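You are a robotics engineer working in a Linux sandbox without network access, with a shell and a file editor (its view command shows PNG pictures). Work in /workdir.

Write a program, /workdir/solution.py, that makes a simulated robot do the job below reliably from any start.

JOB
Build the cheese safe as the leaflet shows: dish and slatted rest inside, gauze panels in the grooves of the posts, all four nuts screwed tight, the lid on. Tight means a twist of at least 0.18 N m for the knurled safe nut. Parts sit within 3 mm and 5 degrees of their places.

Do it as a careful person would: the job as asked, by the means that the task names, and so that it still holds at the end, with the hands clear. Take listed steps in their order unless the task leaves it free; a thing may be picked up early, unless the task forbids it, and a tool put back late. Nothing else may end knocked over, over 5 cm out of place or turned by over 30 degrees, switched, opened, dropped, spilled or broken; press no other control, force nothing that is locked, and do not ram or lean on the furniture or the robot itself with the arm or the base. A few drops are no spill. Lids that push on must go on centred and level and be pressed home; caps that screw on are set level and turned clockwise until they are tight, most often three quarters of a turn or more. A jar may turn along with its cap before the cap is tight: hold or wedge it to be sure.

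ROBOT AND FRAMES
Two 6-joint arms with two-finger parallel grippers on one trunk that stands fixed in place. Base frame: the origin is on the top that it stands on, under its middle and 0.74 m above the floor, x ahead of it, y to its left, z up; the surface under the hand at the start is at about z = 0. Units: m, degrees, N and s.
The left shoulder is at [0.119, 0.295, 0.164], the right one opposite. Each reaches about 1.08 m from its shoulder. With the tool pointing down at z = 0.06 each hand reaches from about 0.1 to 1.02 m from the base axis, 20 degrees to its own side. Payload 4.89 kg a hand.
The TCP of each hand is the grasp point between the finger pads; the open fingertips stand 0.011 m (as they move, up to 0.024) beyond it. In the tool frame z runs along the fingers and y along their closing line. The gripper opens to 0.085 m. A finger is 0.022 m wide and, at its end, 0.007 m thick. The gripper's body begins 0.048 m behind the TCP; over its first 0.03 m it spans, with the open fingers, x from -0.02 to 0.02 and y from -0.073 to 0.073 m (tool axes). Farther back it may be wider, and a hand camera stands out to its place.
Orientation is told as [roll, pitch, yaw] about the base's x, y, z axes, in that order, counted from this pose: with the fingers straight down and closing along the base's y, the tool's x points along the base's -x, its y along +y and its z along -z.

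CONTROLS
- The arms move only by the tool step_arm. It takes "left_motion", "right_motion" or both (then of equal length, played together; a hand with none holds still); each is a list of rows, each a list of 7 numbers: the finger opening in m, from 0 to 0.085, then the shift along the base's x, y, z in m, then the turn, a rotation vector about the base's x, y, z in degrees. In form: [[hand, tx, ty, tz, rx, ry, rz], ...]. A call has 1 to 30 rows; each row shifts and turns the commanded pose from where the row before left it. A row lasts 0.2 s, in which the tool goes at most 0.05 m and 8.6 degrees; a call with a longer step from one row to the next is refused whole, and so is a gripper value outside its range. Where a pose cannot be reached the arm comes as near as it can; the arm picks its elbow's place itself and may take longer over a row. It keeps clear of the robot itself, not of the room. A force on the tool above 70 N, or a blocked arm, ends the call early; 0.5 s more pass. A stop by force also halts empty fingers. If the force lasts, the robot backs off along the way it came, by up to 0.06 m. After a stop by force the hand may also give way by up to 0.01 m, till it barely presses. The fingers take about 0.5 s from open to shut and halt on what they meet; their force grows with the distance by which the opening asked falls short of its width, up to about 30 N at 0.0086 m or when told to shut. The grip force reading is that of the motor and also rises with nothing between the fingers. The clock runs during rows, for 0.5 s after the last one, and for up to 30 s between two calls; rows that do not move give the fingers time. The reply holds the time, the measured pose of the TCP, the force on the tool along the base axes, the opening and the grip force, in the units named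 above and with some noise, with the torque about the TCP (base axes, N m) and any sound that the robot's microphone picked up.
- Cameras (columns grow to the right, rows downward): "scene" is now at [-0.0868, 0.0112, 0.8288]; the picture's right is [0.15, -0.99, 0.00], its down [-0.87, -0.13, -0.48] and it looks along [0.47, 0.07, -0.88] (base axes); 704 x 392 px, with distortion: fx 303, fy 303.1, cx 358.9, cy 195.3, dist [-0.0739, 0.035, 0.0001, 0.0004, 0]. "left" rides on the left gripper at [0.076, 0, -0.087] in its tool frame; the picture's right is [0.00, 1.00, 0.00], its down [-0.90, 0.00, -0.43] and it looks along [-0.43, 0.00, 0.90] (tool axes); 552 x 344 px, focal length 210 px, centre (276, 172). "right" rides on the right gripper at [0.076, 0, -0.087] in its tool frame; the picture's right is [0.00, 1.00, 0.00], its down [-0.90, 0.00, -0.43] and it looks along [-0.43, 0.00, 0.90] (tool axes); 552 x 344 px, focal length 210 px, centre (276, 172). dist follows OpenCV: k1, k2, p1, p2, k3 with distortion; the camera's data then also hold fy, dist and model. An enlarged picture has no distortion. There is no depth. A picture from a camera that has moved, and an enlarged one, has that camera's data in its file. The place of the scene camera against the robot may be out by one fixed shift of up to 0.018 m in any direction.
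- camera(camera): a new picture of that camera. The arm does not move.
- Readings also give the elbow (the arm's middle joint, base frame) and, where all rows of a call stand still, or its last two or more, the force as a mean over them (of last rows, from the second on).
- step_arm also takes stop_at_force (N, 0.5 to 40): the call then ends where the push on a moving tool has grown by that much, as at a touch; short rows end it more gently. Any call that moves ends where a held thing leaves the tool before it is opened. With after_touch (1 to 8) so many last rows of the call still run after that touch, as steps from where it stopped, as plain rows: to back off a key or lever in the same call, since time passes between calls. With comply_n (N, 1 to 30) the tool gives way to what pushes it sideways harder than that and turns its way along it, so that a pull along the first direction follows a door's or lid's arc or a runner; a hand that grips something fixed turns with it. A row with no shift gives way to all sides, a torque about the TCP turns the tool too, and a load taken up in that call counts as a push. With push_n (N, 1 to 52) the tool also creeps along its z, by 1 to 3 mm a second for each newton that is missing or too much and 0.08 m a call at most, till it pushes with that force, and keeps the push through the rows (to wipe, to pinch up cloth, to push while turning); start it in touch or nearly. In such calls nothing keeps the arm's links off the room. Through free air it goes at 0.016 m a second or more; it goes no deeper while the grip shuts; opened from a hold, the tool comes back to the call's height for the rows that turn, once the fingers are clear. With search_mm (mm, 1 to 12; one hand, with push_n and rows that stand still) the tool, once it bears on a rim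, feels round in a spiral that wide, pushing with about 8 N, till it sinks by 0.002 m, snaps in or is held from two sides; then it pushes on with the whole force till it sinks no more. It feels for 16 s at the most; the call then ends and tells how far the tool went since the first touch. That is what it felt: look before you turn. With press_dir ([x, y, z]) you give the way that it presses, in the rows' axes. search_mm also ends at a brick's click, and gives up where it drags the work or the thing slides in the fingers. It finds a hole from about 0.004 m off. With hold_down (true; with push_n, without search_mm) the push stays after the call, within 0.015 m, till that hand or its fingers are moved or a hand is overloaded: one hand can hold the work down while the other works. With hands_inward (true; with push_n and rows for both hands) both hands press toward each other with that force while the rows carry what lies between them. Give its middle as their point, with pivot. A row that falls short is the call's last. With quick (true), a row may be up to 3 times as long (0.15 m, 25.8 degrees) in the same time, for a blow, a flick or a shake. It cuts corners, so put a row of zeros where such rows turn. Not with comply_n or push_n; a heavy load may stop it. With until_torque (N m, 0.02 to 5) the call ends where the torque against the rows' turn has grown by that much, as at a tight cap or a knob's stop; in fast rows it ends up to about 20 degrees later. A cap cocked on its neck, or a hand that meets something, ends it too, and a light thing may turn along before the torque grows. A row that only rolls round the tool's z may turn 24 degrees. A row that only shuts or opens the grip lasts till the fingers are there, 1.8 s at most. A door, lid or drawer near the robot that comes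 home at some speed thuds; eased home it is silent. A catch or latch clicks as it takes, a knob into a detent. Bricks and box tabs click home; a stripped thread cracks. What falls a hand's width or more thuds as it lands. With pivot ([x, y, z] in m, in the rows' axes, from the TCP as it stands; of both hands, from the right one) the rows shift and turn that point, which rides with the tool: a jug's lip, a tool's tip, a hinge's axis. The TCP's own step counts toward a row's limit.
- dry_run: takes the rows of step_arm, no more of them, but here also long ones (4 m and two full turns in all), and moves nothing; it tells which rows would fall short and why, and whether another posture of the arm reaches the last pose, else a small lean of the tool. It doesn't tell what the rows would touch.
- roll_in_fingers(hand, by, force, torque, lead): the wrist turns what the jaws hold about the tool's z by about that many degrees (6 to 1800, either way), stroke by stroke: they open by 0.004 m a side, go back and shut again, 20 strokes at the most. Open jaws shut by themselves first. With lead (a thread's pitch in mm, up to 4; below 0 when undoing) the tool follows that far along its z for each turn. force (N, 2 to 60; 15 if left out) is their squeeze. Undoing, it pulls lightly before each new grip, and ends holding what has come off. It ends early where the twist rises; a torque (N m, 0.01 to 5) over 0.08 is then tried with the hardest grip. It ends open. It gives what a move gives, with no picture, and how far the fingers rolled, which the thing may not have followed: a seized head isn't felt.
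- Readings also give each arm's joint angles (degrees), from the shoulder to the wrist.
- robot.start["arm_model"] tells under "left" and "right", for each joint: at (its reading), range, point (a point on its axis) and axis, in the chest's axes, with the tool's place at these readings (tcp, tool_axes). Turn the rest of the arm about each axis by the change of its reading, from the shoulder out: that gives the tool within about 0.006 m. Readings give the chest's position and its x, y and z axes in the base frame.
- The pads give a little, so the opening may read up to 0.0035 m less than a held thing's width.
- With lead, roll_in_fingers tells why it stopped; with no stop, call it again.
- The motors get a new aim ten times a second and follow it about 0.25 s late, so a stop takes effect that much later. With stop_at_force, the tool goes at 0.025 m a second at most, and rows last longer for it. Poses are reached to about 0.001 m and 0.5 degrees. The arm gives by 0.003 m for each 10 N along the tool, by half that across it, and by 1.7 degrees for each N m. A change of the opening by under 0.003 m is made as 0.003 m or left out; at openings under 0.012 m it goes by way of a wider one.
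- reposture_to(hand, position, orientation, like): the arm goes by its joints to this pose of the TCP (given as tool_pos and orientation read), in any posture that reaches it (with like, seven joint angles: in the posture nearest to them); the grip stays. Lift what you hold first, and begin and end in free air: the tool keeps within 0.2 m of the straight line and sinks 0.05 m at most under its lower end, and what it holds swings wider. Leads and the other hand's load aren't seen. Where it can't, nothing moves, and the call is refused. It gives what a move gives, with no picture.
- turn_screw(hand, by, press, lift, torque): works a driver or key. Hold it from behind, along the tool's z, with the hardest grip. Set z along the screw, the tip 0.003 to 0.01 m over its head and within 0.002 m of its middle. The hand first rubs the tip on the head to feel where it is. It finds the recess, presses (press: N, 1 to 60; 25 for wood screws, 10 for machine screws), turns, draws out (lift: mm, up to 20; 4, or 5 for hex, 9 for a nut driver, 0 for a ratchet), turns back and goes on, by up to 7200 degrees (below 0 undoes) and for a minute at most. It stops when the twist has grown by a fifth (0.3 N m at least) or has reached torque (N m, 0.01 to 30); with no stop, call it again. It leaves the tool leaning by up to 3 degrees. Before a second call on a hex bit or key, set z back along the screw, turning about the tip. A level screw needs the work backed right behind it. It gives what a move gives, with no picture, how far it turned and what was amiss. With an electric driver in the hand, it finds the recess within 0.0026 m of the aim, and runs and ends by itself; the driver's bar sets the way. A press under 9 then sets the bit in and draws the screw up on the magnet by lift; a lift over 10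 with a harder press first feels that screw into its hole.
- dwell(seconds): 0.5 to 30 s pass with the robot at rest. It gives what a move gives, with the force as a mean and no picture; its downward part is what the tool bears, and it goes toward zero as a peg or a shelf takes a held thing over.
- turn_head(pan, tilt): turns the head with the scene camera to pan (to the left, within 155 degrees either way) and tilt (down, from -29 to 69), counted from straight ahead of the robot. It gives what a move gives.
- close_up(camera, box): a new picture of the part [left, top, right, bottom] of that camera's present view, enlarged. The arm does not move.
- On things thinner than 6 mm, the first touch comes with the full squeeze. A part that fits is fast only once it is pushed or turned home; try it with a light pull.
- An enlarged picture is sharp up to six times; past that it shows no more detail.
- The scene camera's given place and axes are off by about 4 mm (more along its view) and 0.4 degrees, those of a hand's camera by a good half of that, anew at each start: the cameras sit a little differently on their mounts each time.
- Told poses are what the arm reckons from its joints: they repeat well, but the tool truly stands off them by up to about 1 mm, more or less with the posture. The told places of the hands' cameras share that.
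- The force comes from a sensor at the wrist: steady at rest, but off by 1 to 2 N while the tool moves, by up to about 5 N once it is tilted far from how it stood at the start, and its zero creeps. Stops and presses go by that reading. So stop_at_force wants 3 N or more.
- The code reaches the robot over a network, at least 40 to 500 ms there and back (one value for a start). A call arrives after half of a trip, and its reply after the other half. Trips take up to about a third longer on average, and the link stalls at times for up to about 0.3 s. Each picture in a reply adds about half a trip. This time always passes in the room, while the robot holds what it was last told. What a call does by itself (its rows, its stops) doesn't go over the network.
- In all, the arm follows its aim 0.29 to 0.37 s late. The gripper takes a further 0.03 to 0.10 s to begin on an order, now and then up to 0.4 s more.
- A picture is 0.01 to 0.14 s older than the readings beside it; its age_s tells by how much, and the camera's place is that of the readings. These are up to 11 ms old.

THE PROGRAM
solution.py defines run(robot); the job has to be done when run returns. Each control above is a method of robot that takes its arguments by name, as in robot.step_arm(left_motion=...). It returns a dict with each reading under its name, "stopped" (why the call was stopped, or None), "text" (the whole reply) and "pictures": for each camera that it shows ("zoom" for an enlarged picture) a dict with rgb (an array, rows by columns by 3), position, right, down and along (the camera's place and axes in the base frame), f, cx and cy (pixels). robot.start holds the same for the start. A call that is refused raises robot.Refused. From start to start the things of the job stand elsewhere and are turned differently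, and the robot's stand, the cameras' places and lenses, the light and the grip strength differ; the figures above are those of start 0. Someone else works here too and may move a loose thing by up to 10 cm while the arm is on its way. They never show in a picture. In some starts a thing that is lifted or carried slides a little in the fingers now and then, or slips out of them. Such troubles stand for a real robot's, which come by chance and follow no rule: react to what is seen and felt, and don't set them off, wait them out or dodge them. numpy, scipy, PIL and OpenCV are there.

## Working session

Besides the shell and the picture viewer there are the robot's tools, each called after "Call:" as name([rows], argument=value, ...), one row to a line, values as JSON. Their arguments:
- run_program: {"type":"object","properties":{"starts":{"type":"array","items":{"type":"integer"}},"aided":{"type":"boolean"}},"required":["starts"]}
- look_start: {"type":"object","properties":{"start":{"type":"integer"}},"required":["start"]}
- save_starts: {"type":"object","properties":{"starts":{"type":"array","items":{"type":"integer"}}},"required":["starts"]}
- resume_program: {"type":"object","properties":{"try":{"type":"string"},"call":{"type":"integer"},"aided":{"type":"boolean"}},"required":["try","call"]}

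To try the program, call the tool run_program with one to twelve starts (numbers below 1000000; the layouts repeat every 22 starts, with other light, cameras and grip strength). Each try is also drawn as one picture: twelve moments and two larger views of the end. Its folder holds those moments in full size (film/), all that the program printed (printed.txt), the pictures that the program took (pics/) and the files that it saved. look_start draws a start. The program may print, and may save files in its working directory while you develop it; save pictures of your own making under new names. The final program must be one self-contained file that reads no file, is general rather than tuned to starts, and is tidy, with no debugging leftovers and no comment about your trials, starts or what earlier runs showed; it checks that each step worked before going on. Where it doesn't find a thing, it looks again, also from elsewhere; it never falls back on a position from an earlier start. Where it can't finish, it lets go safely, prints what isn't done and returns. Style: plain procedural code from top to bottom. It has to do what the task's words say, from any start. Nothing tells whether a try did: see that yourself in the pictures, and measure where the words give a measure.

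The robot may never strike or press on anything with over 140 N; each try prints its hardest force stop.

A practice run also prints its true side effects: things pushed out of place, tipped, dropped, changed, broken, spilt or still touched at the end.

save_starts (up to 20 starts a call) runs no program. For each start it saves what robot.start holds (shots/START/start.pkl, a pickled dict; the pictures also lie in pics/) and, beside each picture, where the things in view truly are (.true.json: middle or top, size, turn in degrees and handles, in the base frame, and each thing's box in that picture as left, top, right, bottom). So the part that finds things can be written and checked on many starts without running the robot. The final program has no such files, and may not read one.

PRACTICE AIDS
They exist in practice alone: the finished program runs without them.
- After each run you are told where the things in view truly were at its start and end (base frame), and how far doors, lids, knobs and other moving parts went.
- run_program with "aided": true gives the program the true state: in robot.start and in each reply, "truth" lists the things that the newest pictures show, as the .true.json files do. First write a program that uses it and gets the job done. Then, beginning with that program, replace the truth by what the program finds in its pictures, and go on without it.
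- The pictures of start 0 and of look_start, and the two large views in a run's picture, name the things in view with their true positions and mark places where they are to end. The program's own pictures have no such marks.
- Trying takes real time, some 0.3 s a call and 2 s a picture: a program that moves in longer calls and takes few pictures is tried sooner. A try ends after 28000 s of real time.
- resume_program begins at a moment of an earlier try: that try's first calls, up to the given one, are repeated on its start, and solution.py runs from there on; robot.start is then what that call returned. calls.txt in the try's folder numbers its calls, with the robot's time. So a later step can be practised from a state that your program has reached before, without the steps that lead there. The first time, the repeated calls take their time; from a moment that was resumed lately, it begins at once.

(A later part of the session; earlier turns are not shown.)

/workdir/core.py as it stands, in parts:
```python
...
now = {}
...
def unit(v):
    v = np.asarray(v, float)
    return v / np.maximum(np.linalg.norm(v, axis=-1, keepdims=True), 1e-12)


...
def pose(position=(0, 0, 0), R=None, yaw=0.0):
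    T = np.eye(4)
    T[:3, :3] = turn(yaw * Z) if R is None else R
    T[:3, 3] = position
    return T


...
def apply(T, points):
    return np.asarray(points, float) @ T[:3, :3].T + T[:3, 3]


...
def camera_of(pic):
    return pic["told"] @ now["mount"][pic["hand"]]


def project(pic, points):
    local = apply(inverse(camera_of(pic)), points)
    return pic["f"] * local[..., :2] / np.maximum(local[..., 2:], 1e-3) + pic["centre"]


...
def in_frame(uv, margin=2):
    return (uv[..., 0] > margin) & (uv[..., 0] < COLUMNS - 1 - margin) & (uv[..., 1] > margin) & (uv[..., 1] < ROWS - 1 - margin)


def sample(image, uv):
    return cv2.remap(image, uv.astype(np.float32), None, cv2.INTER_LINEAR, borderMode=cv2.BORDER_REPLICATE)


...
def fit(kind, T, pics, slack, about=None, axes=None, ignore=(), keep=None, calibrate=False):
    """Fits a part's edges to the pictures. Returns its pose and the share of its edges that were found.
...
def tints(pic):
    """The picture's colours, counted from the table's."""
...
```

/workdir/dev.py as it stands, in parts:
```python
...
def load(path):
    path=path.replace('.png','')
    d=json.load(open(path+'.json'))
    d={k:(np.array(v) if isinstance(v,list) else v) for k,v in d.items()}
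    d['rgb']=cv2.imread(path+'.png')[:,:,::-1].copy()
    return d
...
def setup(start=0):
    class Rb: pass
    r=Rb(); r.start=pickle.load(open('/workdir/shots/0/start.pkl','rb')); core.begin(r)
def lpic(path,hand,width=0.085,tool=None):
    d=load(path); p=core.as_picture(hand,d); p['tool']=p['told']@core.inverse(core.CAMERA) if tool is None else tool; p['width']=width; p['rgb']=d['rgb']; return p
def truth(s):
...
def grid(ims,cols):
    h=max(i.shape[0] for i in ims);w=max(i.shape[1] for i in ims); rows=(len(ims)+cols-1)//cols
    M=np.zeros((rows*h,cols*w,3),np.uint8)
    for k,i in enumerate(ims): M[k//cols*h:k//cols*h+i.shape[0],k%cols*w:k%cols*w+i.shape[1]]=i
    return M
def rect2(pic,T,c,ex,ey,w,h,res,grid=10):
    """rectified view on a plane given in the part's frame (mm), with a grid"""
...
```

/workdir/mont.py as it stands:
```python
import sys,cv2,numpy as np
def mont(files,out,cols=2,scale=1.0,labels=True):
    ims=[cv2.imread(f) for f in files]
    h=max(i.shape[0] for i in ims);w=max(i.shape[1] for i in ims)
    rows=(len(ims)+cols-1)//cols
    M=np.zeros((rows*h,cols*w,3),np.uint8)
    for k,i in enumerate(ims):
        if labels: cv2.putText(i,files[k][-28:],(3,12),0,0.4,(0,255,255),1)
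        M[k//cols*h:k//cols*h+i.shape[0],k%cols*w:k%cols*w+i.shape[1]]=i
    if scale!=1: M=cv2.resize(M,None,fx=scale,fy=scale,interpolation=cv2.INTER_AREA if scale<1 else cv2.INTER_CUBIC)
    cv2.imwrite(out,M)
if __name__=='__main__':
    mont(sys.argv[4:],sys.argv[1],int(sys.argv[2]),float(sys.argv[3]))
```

Call:
run_program(starts=[110,111,112,113,114,115,116,117,118,119,120])

```text
start 110: the program ran to its end; ended at 14 s after 11 calls; force stops 0; side effects: none; picture: runs/009_start110/film.png
truly, at the start (base frame, m): cheese safe base middle [0.189, 0.101, 0.08], turned -86.0 degrees; grooved safe post middle [0.225, 0.484, 0.066], turned 90.0 degrees; grooved safe post middle [0.225, 0.418, 0.066], turned 90.0 degrees; grooved safe post middle [0.225, 0.352, 0.066], turned 90.0 degrees; long gauze panel middle [0.375, 0.385, 0.063], turned -90.0 degrees; long gauze panel middle [0.44, 0.385, 0.063], turned -90.0 degrees; short gauze panel middle [0.305, 0.454, 0.063], turned -90.0 degrees; short gauze panel middle [0.305, 0.316, 0.063], turned -90.0 degrees; little vinegar dish middle [0.581, 0.27, 0.015], turned -147.0 degrees; slatted cheese rest middle [0.567, 0.452, 0.03], turned -89.0 degrees; safe top frame middle [0.386, -0.285, 0.024], turned -90.0 degrees; cheese safe lid middle [0.242, -0.233, 0.03], turned -90.0 degrees; knurled safe nut middle [0.149, -0.229, 0.009], turned 124.0 degrees; knurled safe nut middle [0.205, -0.401, 0.017], turned 96.0 degrees; knurled safe nut middle [0.271, -0.347, 0.017], turned -90.0 degrees; knurled safe nut middle [0.271, -0.399, 0.017], turned -90.0 degrees
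truly, at the end (base frame, m): cheese safe base middle [0.189, 0.101, 0.08], turned -86.0 degrees; grooved safe post middle [0.225, 0.484, 0.066], turned 90.0 degrees; grooved safe post middle [0.225, 0.418, 0.066], turned 90.0 degrees; grooved safe post middle [0.225, 0.352, 0.066], turned 90.0 degrees; grooved safe post middle [0.225, 0.286, 0.066], turned 90.0 degrees; long gauze panel middle [0.375, 0.385, 0.063], turned -90.0 degrees; long gauze panel middle [0.44, 0.385, 0.063], turned -90.0 degrees; short gauze panel middle [0.305, 0.454, 0.063], turned -90.0 degrees; short gauze panel middle [0.305, 0.316, 0.063], turned -90.0 degrees; little vinegar dish middle [0.581, 0.27, 0.015], turned -147.0 degrees; slatted cheese rest middle [0.567, 0.452, 0.03], turned -89.0 degrees; safe top frame middle [0.386, -0.285, 0.024], turned -90.0 degrees; cheese safe lid middle [0.242, -0.233, 0.03], turned -90.0 degrees; knurled safe nut middle [0.149, -0.229, 0.009], turned 124.0 degrees; knurled safe nut middle [0.205, -0.401, 0.017], turned 96.0 degrees; knurled safe nut middle [0.271, -0.347, 0.017], turned -90.0 degrees
left 27 [27. 27.] [0.    0.195] right 23 [23. 24.] [0.001 0.125]

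start 111: the program ran to its end; ended at 12 s after 11 calls; force stops 0; side effects: none; picture: runs/009_start111/film.png
truly, at the start (base frame, m): cheese safe base middle [0.186, 0.068, 0.08], turned -67.0 degrees; grooved safe post middle [0.225, 0.484, 0.066], turned 90.0 degrees; grooved safe post middle [0.225, 0.418, 0.066], turned 90.0 degrees; long gauze panel middle [0.375, 0.385, 0.063], turned -90.0 degrees; long gauze panel middle [0.44, 0.385, 0.063], turned -90.0 degrees; short gauze panel middle [0.305, 0.454, 0.063], turned -90.0 degrees; short gauze panel middle [0.305, 0.316, 0.063], turned -90.0 degrees; little vinegar dish middle [0.551, 0.24, 0.014], turned 110.0 degrees; slatted cheese rest middle [0.602, 0.5, 0.026], turned 86.0 degrees; safe top frame middle [0.386, -0.285, 0.024], turned -90.0 degrees; cheese safe lid middle [0.242, -0.233, 0.03], turned -90.0 degrees; knurled safe nut middle [0.096, -0.29, 0.009], turned -128.0 degrees; knurled safe nut middle [0.215, -0.399, 0.017], turned -90.0 degrees; knurled safe nut middle [0.271, -0.347, 0.017], turned -90.0 degrees; knurled safe nut middle [0.26, -0.416, 0.017], turned 38.0 degrees; safe shelf board middle [0.54, 0.385, 0.004], turned -90.0 degrees
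truly, at the end (base frame, m): cheese safe base middle [0.186, 0.068, 0.08], turned -67.0 degrees; grooved safe post middle [0.225, 0.484, 0.066], turned 90.0 degrees; grooved safe post middle [0.225, 0.418, 0.066], turned 90.0 degrees; grooved safe post middle [0.225, 0.352, 0.066], turned 90.0 degrees; grooved safe post middle [0.225, 0.286, 0.066], turned 90.0 degrees; long gauze panel middle [0.375, 0.385, 0.063], turned -90.0 degrees; long gauze panel middle [0.44, 0.385, 0.063], turned -90.0 degrees; short gauze panel middle [0.305, 0.454, 0.063], turned -90.0 degrees; short gauze panel middle [0.305, 0.316, 0.063], turned -90.0 degrees; little vinegar dish middle [0.551, 0.24, 0.014], turned 110.0 degrees; slatted cheese rest middle [0.602, 0.5, 0.026], turned 86.0 degrees; safe top frame middle [0.386, -0.285, 0.024], turned -90.0 degrees; cheese safe lid middle [0.242, -0.233, 0.03], turned -90.0 degrees; knurled safe nut middle [0.096, -0.29, 0.009], turned -128.0 degrees; knurled safe nut middle [0.215, -0.399, 0.017], turned -90.0 degrees; knurled safe nut middle [0.271, -0.347, 0.017], turned -90.0 degrees
left 25 [24. 25.] [0.    0.102] right 20 [20. 20.] [0.   0.11]

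start 112: the program ran to its end; ended at 10 s after 11 calls; force stops 0; side effects: none; picture: runs/009_start112/film.png
truly, at the start (base frame, m): cheese safe base middle [0.21, 0.177, 0.08], turned -27.0 degrees; grooved safe post middle [0.225, 0.584, 0.066], turned 90.0 degrees; grooved safe post middle [0.225, 0.518, 0.066], turned 90.0 degrees; long gauze panel middle [0.375, 0.485, 0.063], turned -90.0 degrees; long gauze panel middle [0.44, 0.485, 0.063], turned -90.0 degrees; short gauze panel middle [0.305, 0.416, 0.063], turned -90.0 degrees; little vinegar dish middle [0.562, 0.373, 0.018], turned 34.0 degrees; slatted cheese rest middle [0.576, 0.61, 0.022], turned 140.0 degrees; safe top frame middle [0.386, -0.185, 0.024], turned -90.0 degrees; cheese safe lid middle [0.242, -0.133, 0.03], turned -90.0 degrees; knurled safe nut middle [0.146, -0.157, 0.009], turned -39.0 degrees; knurled safe nut middle [0.215, -0.299, 0.017], turned -90.0 degrees; knurled safe nut middle [0.271, -0.247, 0.017], turned -90.0 degrees; knurled safe nut middle [0.255, -0.331, 0.012], turned -58.0 degrees; cheese safe leaflet middle [0.581, -0.267, 0.133], turned -89.0 degrees; iron heat dial middle [0.895, -0.409, 0.199], turned to 0.0 degrees (shut 0.0, open 270.0)
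truly, at the end (base frame, m): cheese safe base middle [0.21, 0.177, 0.08], turned -27.0 degrees; grooved safe post middle [0.225, 0.584, 0.066], turned 90.0 degrees; grooved safe post middle [0.225, 0.518, 0.066], turned 90.0 degrees; grooved safe post middle [0.225, 0.452, 0.066], turned 90.0 degrees; grooved safe post middle [0.225, 0.386, 0.066], turned 90.0 degrees; long gauze panel middle [0.375, 0.485, 0.063], turned -90.0 degrees; long gauze panel middle [0.44, 0.485, 0.063], turned -90.0 degrees; short gauze panel middle [0.305, 0.554, 0.063], turned -90.0 degrees; short gauze panel middle [0.305, 0.416, 0.063], turned -90.0 degrees; little vinegar dish middle [0.562, 0.373, 0.018], turned 34.0 degrees; slatted cheese rest middle [0.576, 0.61, 0.022], turned 140.0 degrees; safe top frame middle [0.386, -0.185, 0.024], turned -90.0 degrees; cheese safe lid middle [0.242, -0.133, 0.03], turned -90.0 degrees; knurled safe nut middle [0.146, -0.157, 0.009], turned -39.0 degrees; knurled safe nut middle [0.215, -0.299, 0.017], turned -90.0 degrees; knurled safe nut middle [0.271, -0.247, 0.017], turned -90.0 degrees
truly, parts that move: iron heat dial turns from 0 (shut) to 270 (open) degrees: 0 at the start, 0 to 0 on the way, 0 at the end
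left 0 [-1. -0.] [0.001 0.161] right 0 [0. 1.] [0.001 0.159]

start 113: the program ran to its end; ended at 11 s after 11 calls; force stops 0; side effects: none; picture: runs/009_start113/film.png
truly, at the start (base frame, m): cheese safe base middle [0.201, 0.06, 0.08], turned 99.0 degrees; grooved safe post middle [0.275, 0.484, 0.066], turned 90.0 degrees; grooved safe post middle [0.275, 0.418, 0.066], turned 90.0 degrees; grooved safe post middle [0.275, 0.352, 0.066], turned 90.0 degrees; grooved safe post middle [0.275, 0.286, 0.066], turned 90.0 degrees; long gauze panel middle [0.425, 0.385, 0.063], turned -90.0 degrees; long gauze panel middle [0.49, 0.385, 0.063], turned -90.0 degrees; short gauze panel middle [0.355, 0.454, 0.063], turned -90.0 degrees; short gauze panel middle [0.355, 0.316, 0.063], turned -90.0 degrees; little vinegar dish middle [0.635, 0.269, 0.018], turned -9.0 degrees; slatted cheese rest middle [0.65, 0.484, 0.026], turned -117.0 degrees; safe top frame middle [0.436, -0.285, 0.024], turned -90.0 degrees; cheese safe lid middle [0.292, -0.233, 0.03], turned -90.0 degrees; knurled safe nut middle [0.265, -0.399, 0.017], turned -90.0 degrees; knurled safe nut middle [0.321, -0.347, 0.017], turned -90.0 degrees; knurled safe nut middle [0.321, -0.399, 0.017], turned -90.0 degrees
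truly, at the end (base frame, m): cheese safe base middle [0.201, 0.06, 0.08], turned 99.0 degrees; grooved safe post middle [0.275, 0.484, 0.066], turned 90.0 degrees; grooved safe post middle [0.275, 0.418, 0.066], turned 90.0 degrees; grooved safe post middle [0.275, 0.352, 0.066], turned 90.0 degrees; grooved safe post middle [0.275, 0.286, 0.066], turned 90.0 degrees; long gauze panel middle [0.425, 0.385, 0.063], turned -90.0 degrees; long gauze panel middle [0.49, 0.385, 0.063], turned -90.0 degrees; short gauze panel middle [0.355, 0.454, 0.063], turned -90.0 degrees; short gauze panel middle [0.355, 0.316, 0.063], turned -90.0 degrees; little vinegar dish middle [0.635, 0.269, 0.018], turned -9.0 degrees; slatted cheese rest middle [0.65, 0.484, 0.026], turned -117.0 degrees; safe top frame middle [0.436, -0.285, 0.024], turned -90.0 degrees; cheese safe lid middle [0.292, -0.233, 0.03], turned -90.0 degrees; knurled safe nut middle [0.099, -0.274, 0.009], turned -4.0 degrees; knurled safe nut middle [0.265, -0.399, 0.017], turned -90.0 degrees; knurled safe nut middle [0.321, -0.347, 0.017], turned -90.0 degrees
left 10 [10. 10.] [0.001 0.078] right 18 [18. 19.] [0.    0.288]

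start 114: the program ran to its end; ended at 9 s after 11 calls; force stops 0; side effects: none; picture: runs/009_start114/film.png
truly, at the start (base frame, m): cheese safe base middle [0.196, 0.146, 0.08], turned 82.0 degrees; grooved safe post middle [0.275, 0.534, 0.066], turned 90.0 degrees; grooved safe post middle [0.275, 0.468, 0.066], turned 90.0 degrees; grooved safe post middle [0.275, 0.402, 0.066], turned 90.0 degrees; grooved safe post middle [0.275, 0.336, 0.066], turned 90.0 degrees; long gauze panel middle [0.425, 0.435, 0.063], turned -90.0 degrees; long gauze panel middle [0.49, 0.435, 0.063], turned -90.0 degrees; short gauze panel middle [0.355, 0.504, 0.063], turned -90.0 degrees; short gauze panel middle [0.355, 0.366, 0.063], turned -90.0 degrees; little vinegar dish middle [0.618, 0.343, 0.018], turned 3.0 degrees; slatted cheese rest middle [0.632, 0.477, 0.03], turned 117.0 degrees; safe top frame middle [0.436, -0.235, 0.024], turned -90.0 degrees; cheese safe lid middle [0.292, -0.183, 0.03], turned -90.0 degrees; knurled safe nut middle [0.265, -0.349, 0.017], turned -90.0 degrees; knurled safe nut middle [0.419, -0.089, 0.01], turned 127.0 degrees; knurled safe nut middle [0.309, -0.379, 0.012], turned 11.0 degrees
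truly, at the end (base frame, m): cheese safe base middle [0.196, 0.146, 0.08], turned 82.0 degrees; grooved safe post middle [0.275, 0.534, 0.066], turned 90.0 degrees; grooved safe post middle [0.275, 0.468, 0.066], turned 90.0 degrees; grooved safe post middle [0.275, 0.402, 0.066], turned 90.0 degrees; grooved safe post middle [0.275, 0.336, 0.066], turned 90.0 degrees; long gauze panel middle [0.425, 0.435, 0.063], turned -90.0 degrees; long gauze panel middle [0.49, 0.435, 0.063], turned -90.0 degrees; short gauze panel middle [0.355, 0.504, 0.063], turned -90.0 degrees; short gauze panel middle [0.355, 0.366, 0.063], turned -90.0 degrees; little vinegar dish middle [0.618, 0.343, 0.018], turned 3.0 degrees; slatted cheese rest middle [0.632, 0.477, 0.03], turned 117.0 degrees; safe top frame middle [0.436, -0.235, 0.024], turned -90.0 degrees; cheese safe lid middle [0.292, -0.183, 0.03], turned -90.0 degrees; knurled safe nut middle [0.072, -0.177, 0.009], turned 142.0 degrees; knurled safe nut middle [0.265, -0.349, 0.017], turned -90.0 degrees; knurled safe nut middle [0.419, -0.089, 0.01], turned 127.0 degrees
left -3 [-4. -3.] [0.001 0.266] right 39 [39. 40.] [0.001 0.329]

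start 115: the program ran to its end; ended at 12 s after 11 calls; force stops 0; side effects: none; picture: runs/009_start115/film.png
truly, at the start (base frame, m): cheese safe base middle [0.215, 0.055, 0.08], turned -102.0 degrees; grooved safe post middle [0.275, 0.434, 0.066], turned 90.0 degrees; grooved safe post middle [0.275, 0.368, 0.066], turned 90.0 degrees; grooved safe post middle [0.275, 0.302, 0.066], turned 90.0 degrees; grooved safe post middle [0.275, 0.236, 0.066], turned 90.0 degrees; long gauze panel middle [0.425, 0.335, 0.063], turned -90.0 degrees; long gauze panel middle [0.49, 0.335, 0.063], turned -90.0 degrees; short gauze panel middle [0.355, 0.404, 0.063], turned -90.0 degrees; short gauze panel middle [0.355, 0.266, 0.063], turned -90.0 degrees; little vinegar dish middle [0.636, 0.251, 0.018], turned -103.0 degrees; slatted cheese rest middle [0.626, 0.422, 0.03], turned 100.0 degrees; safe top frame middle [0.436, -0.335, 0.024], turned -90.0 degrees; cheese safe lid middle [0.292, -0.283, 0.03], turned -90.0 degrees; knurled safe nut middle [0.21, -0.43, 0.009], turned -160.0 degrees; knurled safe nut middle [0.277, -0.421, 0.017], turned 100.0 degrees; knurled safe nut middle [0.321, -0.397, 0.017], turned -90.0 degrees
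truly, at the end (base frame, m): cheese safe base middle [0.215, 0.055, 0.08], turned -102.0 degrees; grooved safe post middle [0.275, 0.434, 0.066], turned 90.0 degrees; grooved safe post middle [0.275, 0.368, 0.066], turned 90.0 degrees; grooved safe post middle [0.275, 0.302, 0.066], turned 90.0 degrees; grooved safe post middle [0.275, 0.236, 0.066], turned 90.0 degrees; long gauze panel middle [0.425, 0.335, 0.063], turned -90.0 degrees; long gauze panel middle [0.49, 0.335, 0.063], turned -90.0 degrees; short gauze panel middle [0.355, 0.404, 0.063], turned -90.0 degrees; short gauze panel middle [0.355, 0.266, 0.063], turned -90.0 degrees; little vinegar dish middle [0.636, 0.251, 0.018], turned -103.0 degrees; slatted cheese rest middle [0.626, 0.422, 0.03], turned 100.0 degrees; safe top frame middle [0.436, -0.335, 0.024], turned -90.0 degrees; cheese safe lid middle [0.292, -0.283, 0.03], turned -90.0 degrees; knurled safe nut middle [0.21, -0.43, 0.009], turned -160.0 degrees; knurled safe nut middle [0.277, -0.421, 0.017], turned 100.0 degrees; knurled safe nut middle [0.321, -0.397, 0.017], turned -90.0 degrees
left 15 [14. 15.] [0.    0.238] right 13 [13. 13.] [0.001 0.142]

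start 116: the program ran to its end; ended at 13 s after 11 calls; force stops 0; side effects: none; picture: runs/009_start116/film.png
truly, at the start (base frame, m): cheese safe base middle [0.192, 0.049, 0.08], turned 93.0 degrees; grooved safe post middle [0.225, 0.484, 0.066], turned 90.0 degrees; grooved safe post middle [0.225, 0.418, 0.066], turned 90.0 degrees; grooved safe post middle [0.225, 0.352, 0.066], turned 90.0 degrees; grooved safe post middle [0.225, 0.286, 0.066], turned 90.0 degrees; long gauze panel middle [0.375, 0.385, 0.063], turned -90.0 degrees; long gauze panel middle [0.44, 0.385, 0.063], turned -90.0 degrees; short gauze panel middle [0.305, 0.454, 0.063], turned -90.0 degrees; short gauze panel middle [0.305, 0.316, 0.063], turned -90.0 degrees; little vinegar dish middle [0.542, 0.299, 0.018], turned 124.0 degrees; slatted cheese rest middle [0.595, 0.425, 0.03], turned 93.0 degrees; safe top frame middle [0.386, -0.285, 0.024], turned -90.0 degrees; cheese safe lid middle [0.242, -0.233, 0.03], turned -90.0 degrees; knurled safe nut middle [0.089, -0.274, 0.009], turned -4.0 degrees; knurled safe nut middle [0.176, -0.392, 0.009], turned 153.0 degrees; knurled safe nut middle [0.271, -0.347, 0.017], turned -90.0 degrees
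truly, at the end (base frame, m): cheese safe base middle [0.192, 0.049, 0.08], turned 93.0 degrees; grooved safe post middle [0.225, 0.484, 0.066], turned 90.0 degrees; grooved safe post middle [0.225, 0.418, 0.066], turned 90.0 degrees; grooved safe post middle [0.225, 0.352, 0.066], turned 90.0 degrees; grooved safe post middle [0.225, 0.286, 0.066], turned 90.0 degrees; long gauze panel middle [0.375, 0.385, 0.063], turned -90.0 degrees; long gauze panel middle [0.44, 0.385, 0.063], turned -90.0 degrees; short gauze panel middle [0.305, 0.454, 0.063], turned -90.0 degrees; short gauze panel middle [0.305, 0.316, 0.063], turned -90.0 degrees; little vinegar dish middle [0.542, 0.299, 0.018], turned 124.0 degrees; slatted cheese rest middle [0.595, 0.425, 0.03], turned 93.0 degrees; safe top frame middle [0.386, -0.285, 0.024], turned -90.0 degrees; cheese safe lid middle [0.242, -0.233, 0.03], turned -90.0 degrees; knurled safe nut middle [0.089, -0.274, 0.009], turned -4.0 degrees; knurled safe nut middle [0.176, -0.392, 0.009], turned 153.0 degrees; knurled safe nut middle [0.271, -0.347, 0.017], turned -90.0 degrees
left 14 [13. 14.] [0.001 0.241] right 24 [24. 25.] [0.001 0.239]

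start 117: the program ran to its end; ended at 12 s after 11 calls; force stops 0; side effects: none; picture: runs/009_start117/film.png
truly, at the start (base frame, m): cheese safe base middle [0.2, 0.059, 0.08], turned -126.0 degrees; grooved safe post middle [0.275, 0.534, 0.066], turned 90.0 degrees; grooved safe post middle [0.275, 0.468, 0.066], turned 90.0 degrees; grooved safe post middle [0.275, 0.402, 0.066], turned 90.0 degrees; grooved safe post middle [0.275, 0.336, 0.066], turned 90.0 degrees; long gauze panel middle [0.425, 0.435, 0.063], turned -90.0 degrees; long gauze panel middle [0.49, 0.435, 0.063], turned -90.0 degrees; short gauze panel middle [0.355, 0.504, 0.063], turned -90.0 degrees; short gauze panel middle [0.355, 0.366, 0.063], turned -90.0 degrees; little vinegar dish middle [0.607, 0.298, 0.018], turned 68.0 degrees; slatted cheese rest middle [0.622, 0.446, 0.03], turned 93.0 degrees; safe top frame middle [0.436, -0.235, 0.024], turned -90.0 degrees; cheese safe lid middle [0.292, -0.183, 0.03], turned -90.0 degrees; knurled safe nut middle [0.246, -0.356, 0.017], turned 89.0 degrees; knurled safe nut middle [0.321, -0.297, 0.017], turned -90.0 degrees; knurled safe nut middle [0.321, -0.349, 0.017], turned -90.0 degrees
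truly, at the end (base frame, m): cheese safe base middle [0.2, 0.059, 0.08], turned -126.0 degrees; grooved safe post middle [0.275, 0.534, 0.066], turned 90.0 degrees; grooved safe post middle [0.275, 0.468, 0.066], turned 90.0 degrees; grooved safe post middle [0.275, 0.402, 0.066], turned 90.0 degrees; grooved safe post middle [0.275, 0.336, 0.066], turned 90.0 degrees; long gauze panel middle [0.425, 0.435, 0.063], turned -90.0 degrees; long gauze panel middle [0.49, 0.435, 0.063], turned -90.0 degrees; short gauze panel middle [0.355, 0.504, 0.063], turned -90.0 degrees; short gauze panel middle [0.355, 0.366, 0.063], turned -90.0 degrees; little vinegar dish middle [0.607, 0.298, 0.018], turned 68.0 degrees; slatted cheese rest middle [0.622, 0.446, 0.03], turned 93.0 degrees; safe top frame middle [0.436, -0.235, 0.024], turned -90.0 degrees; cheese safe lid middle [0.292, -0.183, 0.03], turned -90.0 degrees; knurled safe nut middle [0.058, -0.264, 0.009], turned 73.0 degrees; knurled safe nut middle [0.246, -0.356, 0.017], turned 89.0 degrees; knurled safe nut middle [0.321, -0.297, 0.017], turned -90.0 degrees
left 23 [23. 23.] [0.001 0.307] right 21 [21. 22.] [0.    0.251]

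start 118: the program ran to its end; ended at 8 s after 11 calls; force stops 0; side effects: none; picture: runs/009_start118/film.png
truly, at the start (base frame, m): grooved safe post middle [0.275, 0.484, 0.066], turned 90.0 degrees; grooved safe post middle [0.275, 0.418, 0.066], turned 90.0 degrees; grooved safe post middle [0.275, 0.352, 0.066], turned 90.0 degrees; grooved safe post middle [0.275, 0.286, 0.066], turned 90.0 degrees; long gauze panel middle [0.425, 0.385, 0.063], turned -90.0 degrees; long gauze panel middle [0.49, 0.385, 0.063], turned -90.0 degrees; short gauze panel middle [0.355, 0.454, 0.063], turned -90.0 degrees; short gauze panel middle [0.355, 0.316, 0.063], turned -90.0 degrees; little vinegar dish middle [0.581, 0.27, 0.018], turned 28.0 degrees; slatted cheese rest middle [0.624, 0.4, 0.03], turned 106.0 degrees; safe top frame middle [0.436, -0.285, 0.024], turned -90.0 degrees; cheese safe lid middle [0.292, -0.233, 0.03], turned -90.0 degrees; knurled safe nut middle [0.241, -0.394, 0.017], turned -30.0 degrees; knurled safe nut middle [0.321, -0.347, 0.017], turned -90.0 degrees; knurled safe nut middle [0.321, -0.399, 0.017], turned -90.0 degrees; cheese safe leaflet middle [0.627, -0.36, 0.133], turned -90.0 degrees
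truly, at the end (base frame, m): cheese safe base middle [0.212, 0.044, 0.08], turned 88.0 degrees; grooved safe post middle [0.275, 0.484, 0.066], turned 90.0 degrees; grooved safe post middle [0.275, 0.418, 0.066], turned 90.0 degrees; grooved safe post middle [0.275, 0.352, 0.066], turned 90.0 degrees; grooved safe post middle [0.275, 0.286, 0.066], turned 90.0 degrees; long gauze panel middle [0.425, 0.385, 0.063], turned -90.0 degrees; long gauze panel middle [0.49, 0.385, 0.063], turned -90.0 degrees; short gauze panel middle [0.355, 0.454, 0.063], turned -90.0 degrees; short gauze panel middle [0.355, 0.316, 0.063], turned -90.0 degrees; little vinegar dish middle [0.581, 0.27, 0.018], turned 28.0 degrees; slatted cheese rest middle [0.624, 0.4, 0.03], turned 106.0 degrees; safe top frame middle [0.436, -0.285, 0.024], turned -90.0 degrees; cheese safe lid middle [0.292, -0.233, 0.03], turned -90.0 degrees; knurled safe nut middle [0.064, -0.219, 0.009], turned -147.0 degrees; knurled safe nut middle [0.241, -0.394, 0.017], turned -30.0 degrees; knurled safe nut middle [0.321, -0.347, 0.017], turned -90.0 degrees
left 18 [18. 18.] [0.    0.177] right 20 [20. 21.] [0.    0.303]

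start 119: the program ran to its end; ended at 13 s after 11 calls; force stops 0; side effects: none; picture: runs/009_start119/film.png
truly, at the start (base frame, m): cheese safe base middle [0.201, 0.023, 0.08], turned 116.0 degrees; grooved safe post middle [0.275, 0.434, 0.066], turned 90.0 degrees; grooved safe post middle [0.275, 0.368, 0.066], turned 90.0 degrees; grooved safe post middle [0.275, 0.302, 0.066], turned 90.0 degrees; grooved safe post middle [0.275, 0.236, 0.066], turned 90.0 degrees; long gauze panel middle [0.425, 0.335, 0.063], turned -90.0 degrees; long gauze panel middle [0.49, 0.335, 0.063], turned -90.0 degrees; short gauze panel middle [0.355, 0.404, 0.063], turned -90.0 degrees; short gauze panel middle [0.355, 0.266, 0.063], turned -90.0 degrees; little vinegar dish middle [0.644, 0.26, 0.018], turned -96.0 degrees; slatted cheese rest middle [0.617, 0.424, 0.026], turned -65.0 degrees; safe top frame middle [0.436, -0.335, 0.024], turned -90.0 degrees; cheese safe lid middle [0.292, -0.283, 0.03], turned -90.0 degrees; knurled safe nut middle [0.23, -0.46, 0.01], turned 58.0 degrees; knurled safe nut middle [0.321, -0.397, 0.017], turned -90.0 degrees; knurled safe nut middle [0.321, -0.449, 0.017], turned -90.0 degrees
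truly, at the end (base frame, m): cheese safe base middle [0.201, 0.023, 0.08], turned 116.0 degrees; grooved safe post middle [0.275, 0.434, 0.066], turned 90.0 degrees; grooved safe post middle [0.275, 0.368, 0.066], turned 90.0 degrees; grooved safe post middle [0.275, 0.302, 0.066], turned 90.0 degrees; grooved safe post middle [0.275, 0.236, 0.066], turned 90.0 degrees; long gauze panel middle [0.425, 0.335, 0.063], turned -90.0 degrees; long gauze panel middle [0.49, 0.335, 0.063], turned -90.0 degrees; short gauze panel middle [0.355, 0.404, 0.063], turned -90.0 degrees; short gauze panel middle [0.355, 0.266, 0.063], turned -90.0 degrees; little vinegar dish middle [0.644, 0.26, 0.018], turned -96.0 degrees; slatted cheese rest middle [0.617, 0.424, 0.026], turned -65.0 degrees; safe top frame middle [0.436, -0.335, 0.024], turned -90.0 degrees; cheese safe lid middle [0.292, -0.283, 0.03], turned -90.0 degrees; knurled safe nut middle [0.06, -0.292, 0.009], turned 86.0 degrees; knurled safe nut middle [0.23, -0.46, 0.01], turned 58.0 degrees; knurled safe nut middle [0.321, -0.397, 0.017], turned -90.0 degrees
left 3 [3. 3.] [0.    0.075] right 18 [18. 19.] [0.   0.17]

start 120: the program ran to its end; ended at 8 s after 11 calls; force stops 0; side effects: none; picture: runs/009_start120/film.png
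truly, at the start (base frame, m): cheese safe base middle [0.211, 0.13, 0.08], turned 81.0 degrees; grooved safe post middle [0.275, 0.584, 0.066], turned 90.0 degrees; grooved safe post middle [0.275, 0.518, 0.066], turned 90.0 degrees; grooved safe post middle [0.275, 0.452, 0.066], turned 90.0 degrees; grooved safe post middle [0.275, 0.386, 0.066], turned 90.0 degrees; long gauze panel middle [0.425, 0.485, 0.063], turned -90.0 degrees; long gauze panel middle [0.49, 0.485, 0.063], turned -90.0 degrees; short gauze panel middle [0.355, 0.554, 0.063], turned -90.0 degrees; short gauze panel middle [0.355, 0.416, 0.063], turned -90.0 degrees; little vinegar dish middle [0.596, 0.342, 0.014], turned 166.0 degrees; slatted cheese rest middle [0.638, 0.572, 0.026], turned 64.0 degrees; safe top frame middle [0.436, -0.185, 0.024], turned -90.0 degrees; cheese safe lid middle [0.292, -0.133, 0.03], turned -90.0 degrees; knurled safe nut middle [0.15, -0.145, 0.009], turned 36.0 degrees; knurled safe nut middle [0.244, -0.313, 0.017], turned -121.0 degrees; knurled safe nut middle [0.313, -0.253, 0.017], turned 44.0 degrees
truly, at the end (base frame, m): cheese safe base middle [0.211, 0.13, 0.08], turned 81.0 degrees; grooved safe post middle [0.275, 0.584, 0.066], turned 90.0 degrees; grooved safe post middle [0.275, 0.518, 0.066], turned 90.0 degrees; grooved safe post middle [0.275, 0.452, 0.066], turned 90.0 degrees; grooved safe post middle [0.275, 0.386, 0.066], turned 90.0 degrees; long gauze panel middle [0.425, 0.485, 0.063], turned -90.0 degrees; long gauze panel middle [0.49, 0.485, 0.063], turned -90.0 degrees; short gauze panel middle [0.355, 0.554, 0.063], turned -90.0 degrees; short gauze panel middle [0.355, 0.416, 0.063], turned -90.0 degrees; little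 vinegar dish middle [0.596, 0.342, 0.014], turned 166.0 degrees; slatted cheese rest middle [0.638, 0.572, 0.026], turned 64.0 degrees; safe top frame middle [0.436, -0.185, 0.024], turned -90.0 degrees; cheese safe lid middle [0.292, -0.133, 0.03], turned -90.0 degrees; knurled safe nut middle [0.15, -0.145, 0.009], turned 36.0 degrees; knurled safe nut middle [0.244, -0.313, 0.017], turned -121.0 degrees; knurled safe nut middle [0.313, -0.253, 0.017], turned 44.0 degrees
left 8 [4. 8.] [0.001 0.197] right 41 [41. 41.] [0.    0.187]
```

```bash
cd /workdir && ls runs/009_start110/pics | grep png | tr '\n' ' '; python3 mont.py v/a.png 4 0.85 $(for s in 110 112 114 115 117 120; do echo runs/009_start$s/pics/005_left.png runs/009_start$s/pics/006_right.png; done)
```

```text
000_left.png 000_right.png 000_scene.png 006_left.png 007_right.png 008_zoom.png 009_zoom.png 011_zoom.png 012_zoom.png 013_zoom.png [ WARN:0@0.007] global loadsave.cpp:275 findDecoder imread_('runs/009_start110/pics/005_left.png'): can't open/read file: check file path/integrity
[ WARN:0@0.007] global loadsave.cpp:275 findDecoder imread_('runs/009_start110/pics/006_right.png'): can't open/read file: check file path/integrity
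[ WARN:0@0.007] global loadsave.cpp:275 findDecoder imread_('runs/009_start112/pics/005_left.png'): can't open/read file: check file path/integrity
[ WARN:0@0.007] global loadsave.cpp:275 findDecoder imread_('runs/009_start112/pics/006_right.png'): can't open/read file: check file path/integrity
[ WARN:0@0.007] global loadsave.cpp:275 findDecoder imread_('runs/009_start114/pics/005_left.png'): can't open/read file: check file path/integrity
[ WARN:0@0.007] global loadsave.cpp:275 findDecoder imread_('runs/009_start114/pics/006_right.png'): can't open/read file: check file path/integrity
[ WARN:0@0.007] global loadsave.cpp:275 findDecoder imread_('runs/009_start115/pics/005_left.png'): can't open/read file: check file path/integrity
[ WARN:0@0.007] global loadsave.cpp:275 findDecoder imread_('runs/009_start115/pics/006_right.png'): can't open/read file: check file path/integrity
[ WARN:0@0.007] global loadsave.cpp:275 findDecoder imread_('runs/009_start117/pics/005_left.png'): can't open/read file: check file path/integrity
[ WARN:0@0.007] global loadsave.cpp:275 findDecoder imread_('runs/009_start117/pics/006_right.png'): can't open/read file: check file path/integrity
[ WARN:0@0.007] global loadsave.cpp:275 findDecoder imread_('runs/009_start120/pics/005_left.png'): can't open/read file: check file path/integrity
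[ WARN:0@0.007] global loadsave.cpp:275 findDecoder imread_('runs/009_start120/pics/006_right.png'): can't open/read file: check file path/integrity
Traceback (most recent call last):
  File "/workdir/mont.py", line 13, in <module>
    mont(sys.argv[4:],sys.argv[1],int(sys.argv[2]),float(sys.argv[3]))
    ~~~~^^^^^^^^^^^^^^^^^^^^^^^^^^^^^^^^^^^^^^^^^^^^^^^^^^^^^^^^^^^^^^
  File "/workdir/mont.py", line 4, in mont
    h=max(i.shape[0] for i in ims);w=max(i.shape[1] for i in ims)
  File "/workdir/mont.py", line 4, in <genexpr>
    h=max(i.shape[0] for i in ims);w=max(i.shape[1] for i in ims)
          ^^^^^^^
AttributeError: 'NoneType' object has no attribute 'shape'
```

View /workdir/v/a.png

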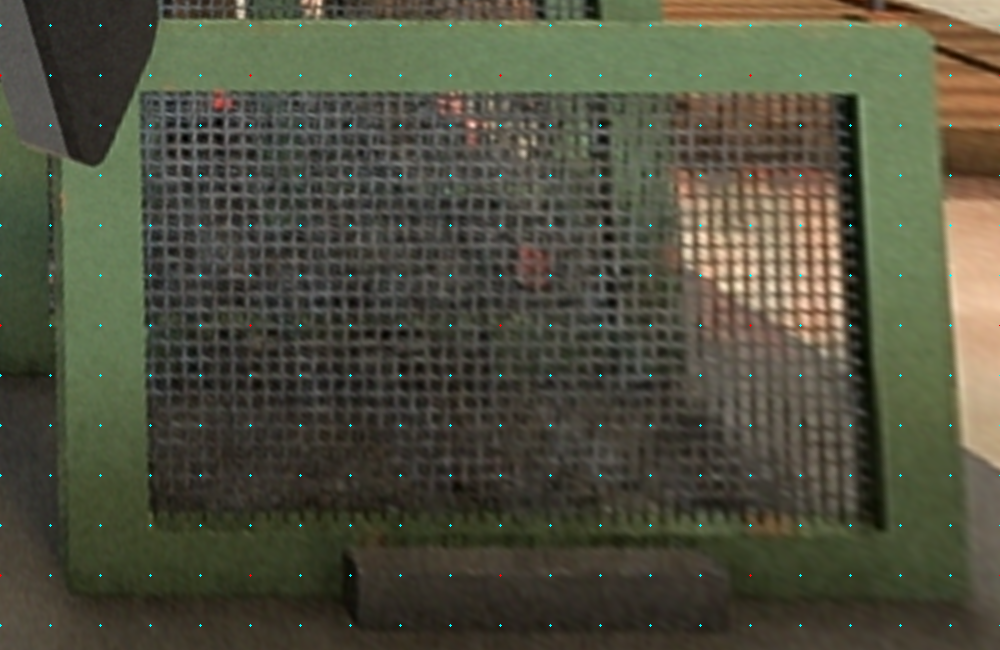

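```bash
cd /workdir && python3 mont.py v/a.png 4 0.85 $(for s in 110 112 114 115 117 120; do ls runs/009_start$s/pics/*_left.png | tail -1; ls runs/009_start$s/pics/*_right.png | tail -1; done) && echo ok
```

```text
ok
```

View /workdir/v/a.png

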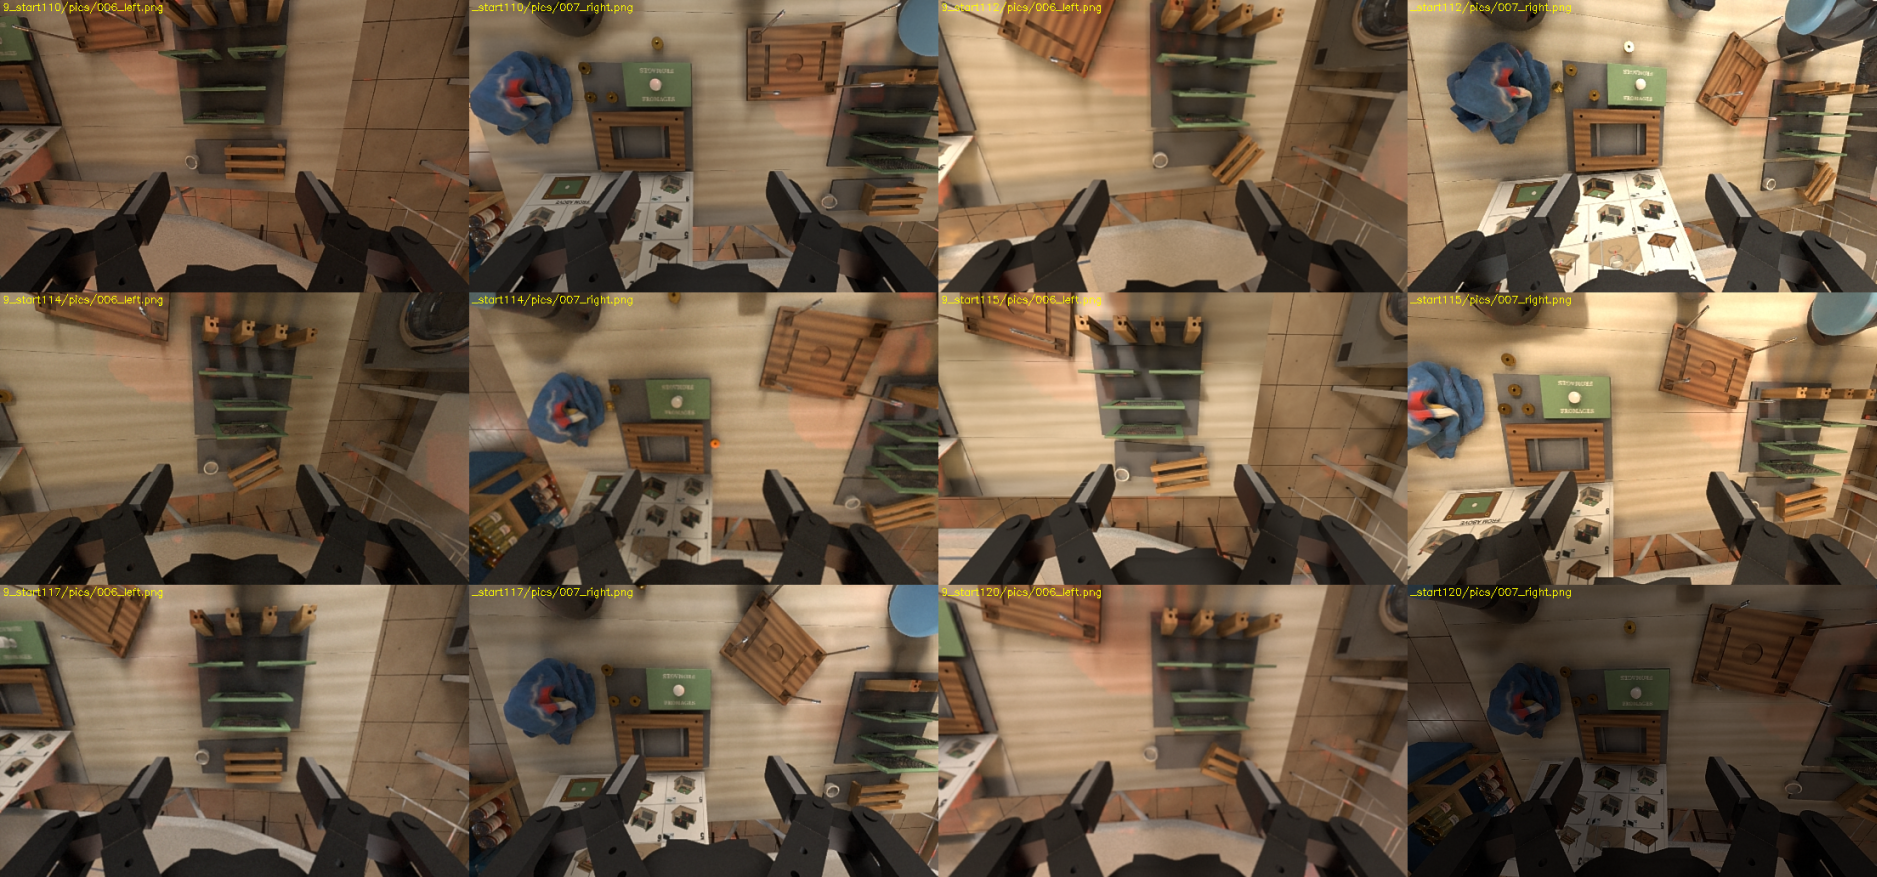

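```bash
cd /workdir && cat >> dev.py <<'E'
KIND={'cheese safe base':'base','grooved safe post':'post','long gauze panel':'long','short gauze panel':'short','little vinegar dish':'dish','slatted cheese rest':'rest','safe top frame':'frame','cheese safe lid':'lid','knurled safe nut':'nut'}
def tposes(s):
    out=[]
    for n,L in truth(s).items():
        if n in KIND:
            for t in L:
                if any(k==KIND[n] and np.linalg.norm(T[:2,3]-t['centre'][:2])<.004 for k,T,_ in out): continue
                out.append((KIND[n],core.pose((*t['centre'][:2],t['centre'][2]-t['size'][2]/2),yaw=t['yaw']),t['tilt']))
    return out
def rpics(run,s):
    out=[]
    for f in sorted(glob.glob(f'/workdir/runs/{run}_start{s}/pics/*.png')):
        if '/000_' in f: continue
        d=json.load(open(f[:-4]+'.json')); out.append(f)
    return out
E
cat > t6.py <<'E'
from dev import *
from core import *
import collections
st=collections.defaultdict(list)
for s in range(110,121):
    setup(); F=rpics('009',s); PL,PR=lpic(F[0],'left'),lpic(F[1],'right')
    tints(PL);tints(PR); print(s,now['table','left'].round(2),now['table','right'].round(2))
    for k,T,tilt in tposes(s):
        p=PL if k in('post','long','short','dish','rest') else PR
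        if tilt>8: continue
        T2,sh=fit(k,T,[p],(.003,.003,.001,.1,.1,1))
        pts={'post':[(-.007,-.007,.116),(.007,-.008,.116),(-.008,.007,.116)],'long':[(x,0,.109) for x in np.linspace(-.08,.08,9)],'short':[(x,0,.109) for x in np.linspace(-.05,.05,9)],'dish':[(.0195*np.cos(a),.0195*np.sin(a),.019) for a in range(7)],'rest':[(x,y,.044) for x in(-.06,0,.06) for y in(-.036,0,.036)],'base':[(x,y,.02) for x in(-.05,-.03,.03,.05) for y in np.linspace(-.07,.07,11)],'frame':[(x,y,.012) for x in(-.05,0,.05) for y in(-.07,-.06,-.05,.05,.06,.07)],'lid':[(x,y,.014) for x in(-.06,-.04,.04,.06) for y in(-.02,0,.02)],'nut':[(.008*np.cos(a),.008*np.sin(a),.017) for a in range(7)]}[k]
        uv=project(p,apply(T2,pts))
        if in_frame(uv).all(): st[k].append(np.r_[np.median(sample(tints(p),uv[None])[0],0),sh])
np.set_printoptions(precision=2,suppress=True)
for k,v in st.items(): v=np.array(v); print(k,len(v),'min',v.min(0),'med',np.median(v,0),'max',v.max(0))
print(np.array(st['nut']))
E
python3 t6.py
```

```text
110 [4.75 0.22 0.27] [4.92 0.14 0.21]
111 [4.9  0.16 0.25] [4.96 0.21 0.29]
112 [5.18 0.17 0.25] [5.25 0.13 0.23]
113 [5.2  0.15 0.22] [5.21 0.14 0.22]
114 [4.91 0.15 0.26] [5.03 0.16 0.26]
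115 [5.22 0.14 0.23] [5.27 0.17 0.27]
116 [5.04 0.18 0.25] [5.01 0.17 0.23]
117 [5.05 0.11 0.17] [5.07 0.12 0.18]
118 [5.03 0.18 0.25] [4.95 0.2  0.25]
119 [5.15 0.15 0.23] [5.04 0.13 0.2 ]
120 [5.1  0.17 0.21] [4.3  0.16 0.2 ]
base 11 min [-0.54  0.2   0.16  0.64] med [-0.46  0.24  0.21  0.7 ] max [-0.39  0.29  0.27  0.75]
long 22 min [-0.44 -0.25  0.06  0.44] med [-0.29 -0.22  0.09  0.56] max [-0.2  -0.16  0.13  0.84]
short 22 min [-0.66 -0.25  0.06  0.45] med [-0.36 -0.22  0.1   0.61] max [-0.2  -0.14  0.14  0.89]
rest 11 min [-0.52  0.21  0.26  0.5 ] med [-0.38  0.22  0.29  0.61] max [-0.24  0.24  0.33  0.65]
frame 11 min [-0.86  0.24  0.25  0.64] med [-0.83  0.25  0.26  0.75] max [-0.66  0.29  0.33  0.79]
lid 11 min [-0.55 -0.25  0.13  0.68] med [-0.39 -0.22  0.15  0.77] max [-0.22 -0.21  0.17  0.83]
nut 36 min [-1.79 -0.13 -0.15  0.49] med [-1.15  0.22  0.67  0.63] max [0.28 0.47 0.89 0.83]
post 30 min [-0.72  0.13  0.2   0.49] med [-0.34  0.18  0.25  0.65] max [-0.07  0.37  0.37  0.75]
dish 8 min [-0.32 -0.02 -0.08  0.47] med [-0.17 -0.01 -0.05  0.53] max [-0.1   0.02 -0.02  0.64]
[[-0.55  0.14  0.57  0.75]
 [-1.07  0.2   0.64  0.65]
 [-1.    0.22  0.67  0.63]
 [-1.17  0.22  0.71  0.53]
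 [-1.03  0.2   0.69  0.61]
 [-0.91  0.22  0.63  0.69]
 [-1.14  0.21  0.69  0.58]
 [-1.79  0.28  0.8   0.49]
 [ 0.28 -0.13 -0.15  0.72]
 [-0.77  0.18  0.61  0.75]
 [-0.77  0.22  0.63  0.83]
 [-1.16  0.22  0.7   0.58]
 [-1.03  0.22  0.64  0.68]
 [-1.22  0.21  0.62  0.61]
 [-1.67  0.21  0.89  0.52]
 [-1.23  0.22  0.66  0.51]
 [-0.47  0.47  0.81  0.52]
 [-0.9   0.22  0.67  0.7 ]
 [-0.94  0.22  0.67  0.64]
 [-0.95  0.23  0.68  0.66]
 [-1.52  0.25  0.75  0.61]
 [-1.18  0.22  0.76  0.66]
 [-1.17  0.22  0.72  0.67]
 [-1.3   0.24  0.76  0.54]
 [-1.4   0.26  0.72  0.56]
 [-1.18  0.23  0.69  0.77]
 [-1.3   0.27  0.7   0.61]
 [-0.95  0.21  0.63  0.55]
 [-0.96  0.24  0.64  0.69]
 [-1.16  0.25  0.64  0.55]
 [-1.3   0.17  0.65  0.52]
 [-1.16  0.23  0.65  0.64]
 [-1.36  0.23  0.65  0.51]
 [-0.47  0.19  0.74  0.81]
 [-1.21  0.29  0.6   0.65]
 [-1.12  0.32  0.59  0.69]]
```

```bash
cd /workdir && cat > t7.py <<'E'
from dev import *
from core import *
setup(); F=rpics('009',115); PL,PR=lpic(F[0],'left'),lpic(F[1],'right')
a=rect2(lpic(F[4],'left'),pose((.38,.335,0)),(0,0,8),Y,X,340,340,0.6,10)
b=rect2(PR,pose((.38,-.335,0)),(0,0,8),Y,X,340,340,0.6,10)
now['mount']=pickle.load(open('v/mount0.pkl','rb'))
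P='runs/005_start0/pics/'
R=lambda n:lpic(glob.glob(P+'%03d_*.png'%n)[0],'right')
c=rect2(R(40),pose((.27,-.55,0)),(0,0,50),unit([-.5,.86,0]),-Z,340,340,0.6,10)
cv2.imwrite('v/a.png',grid([a,b,c],3)); print(camera_of(R(40))[:3,3])
E
python3 t7.py
```

```text
[ 0.59058126 -0.2716169   0.22654985]
```

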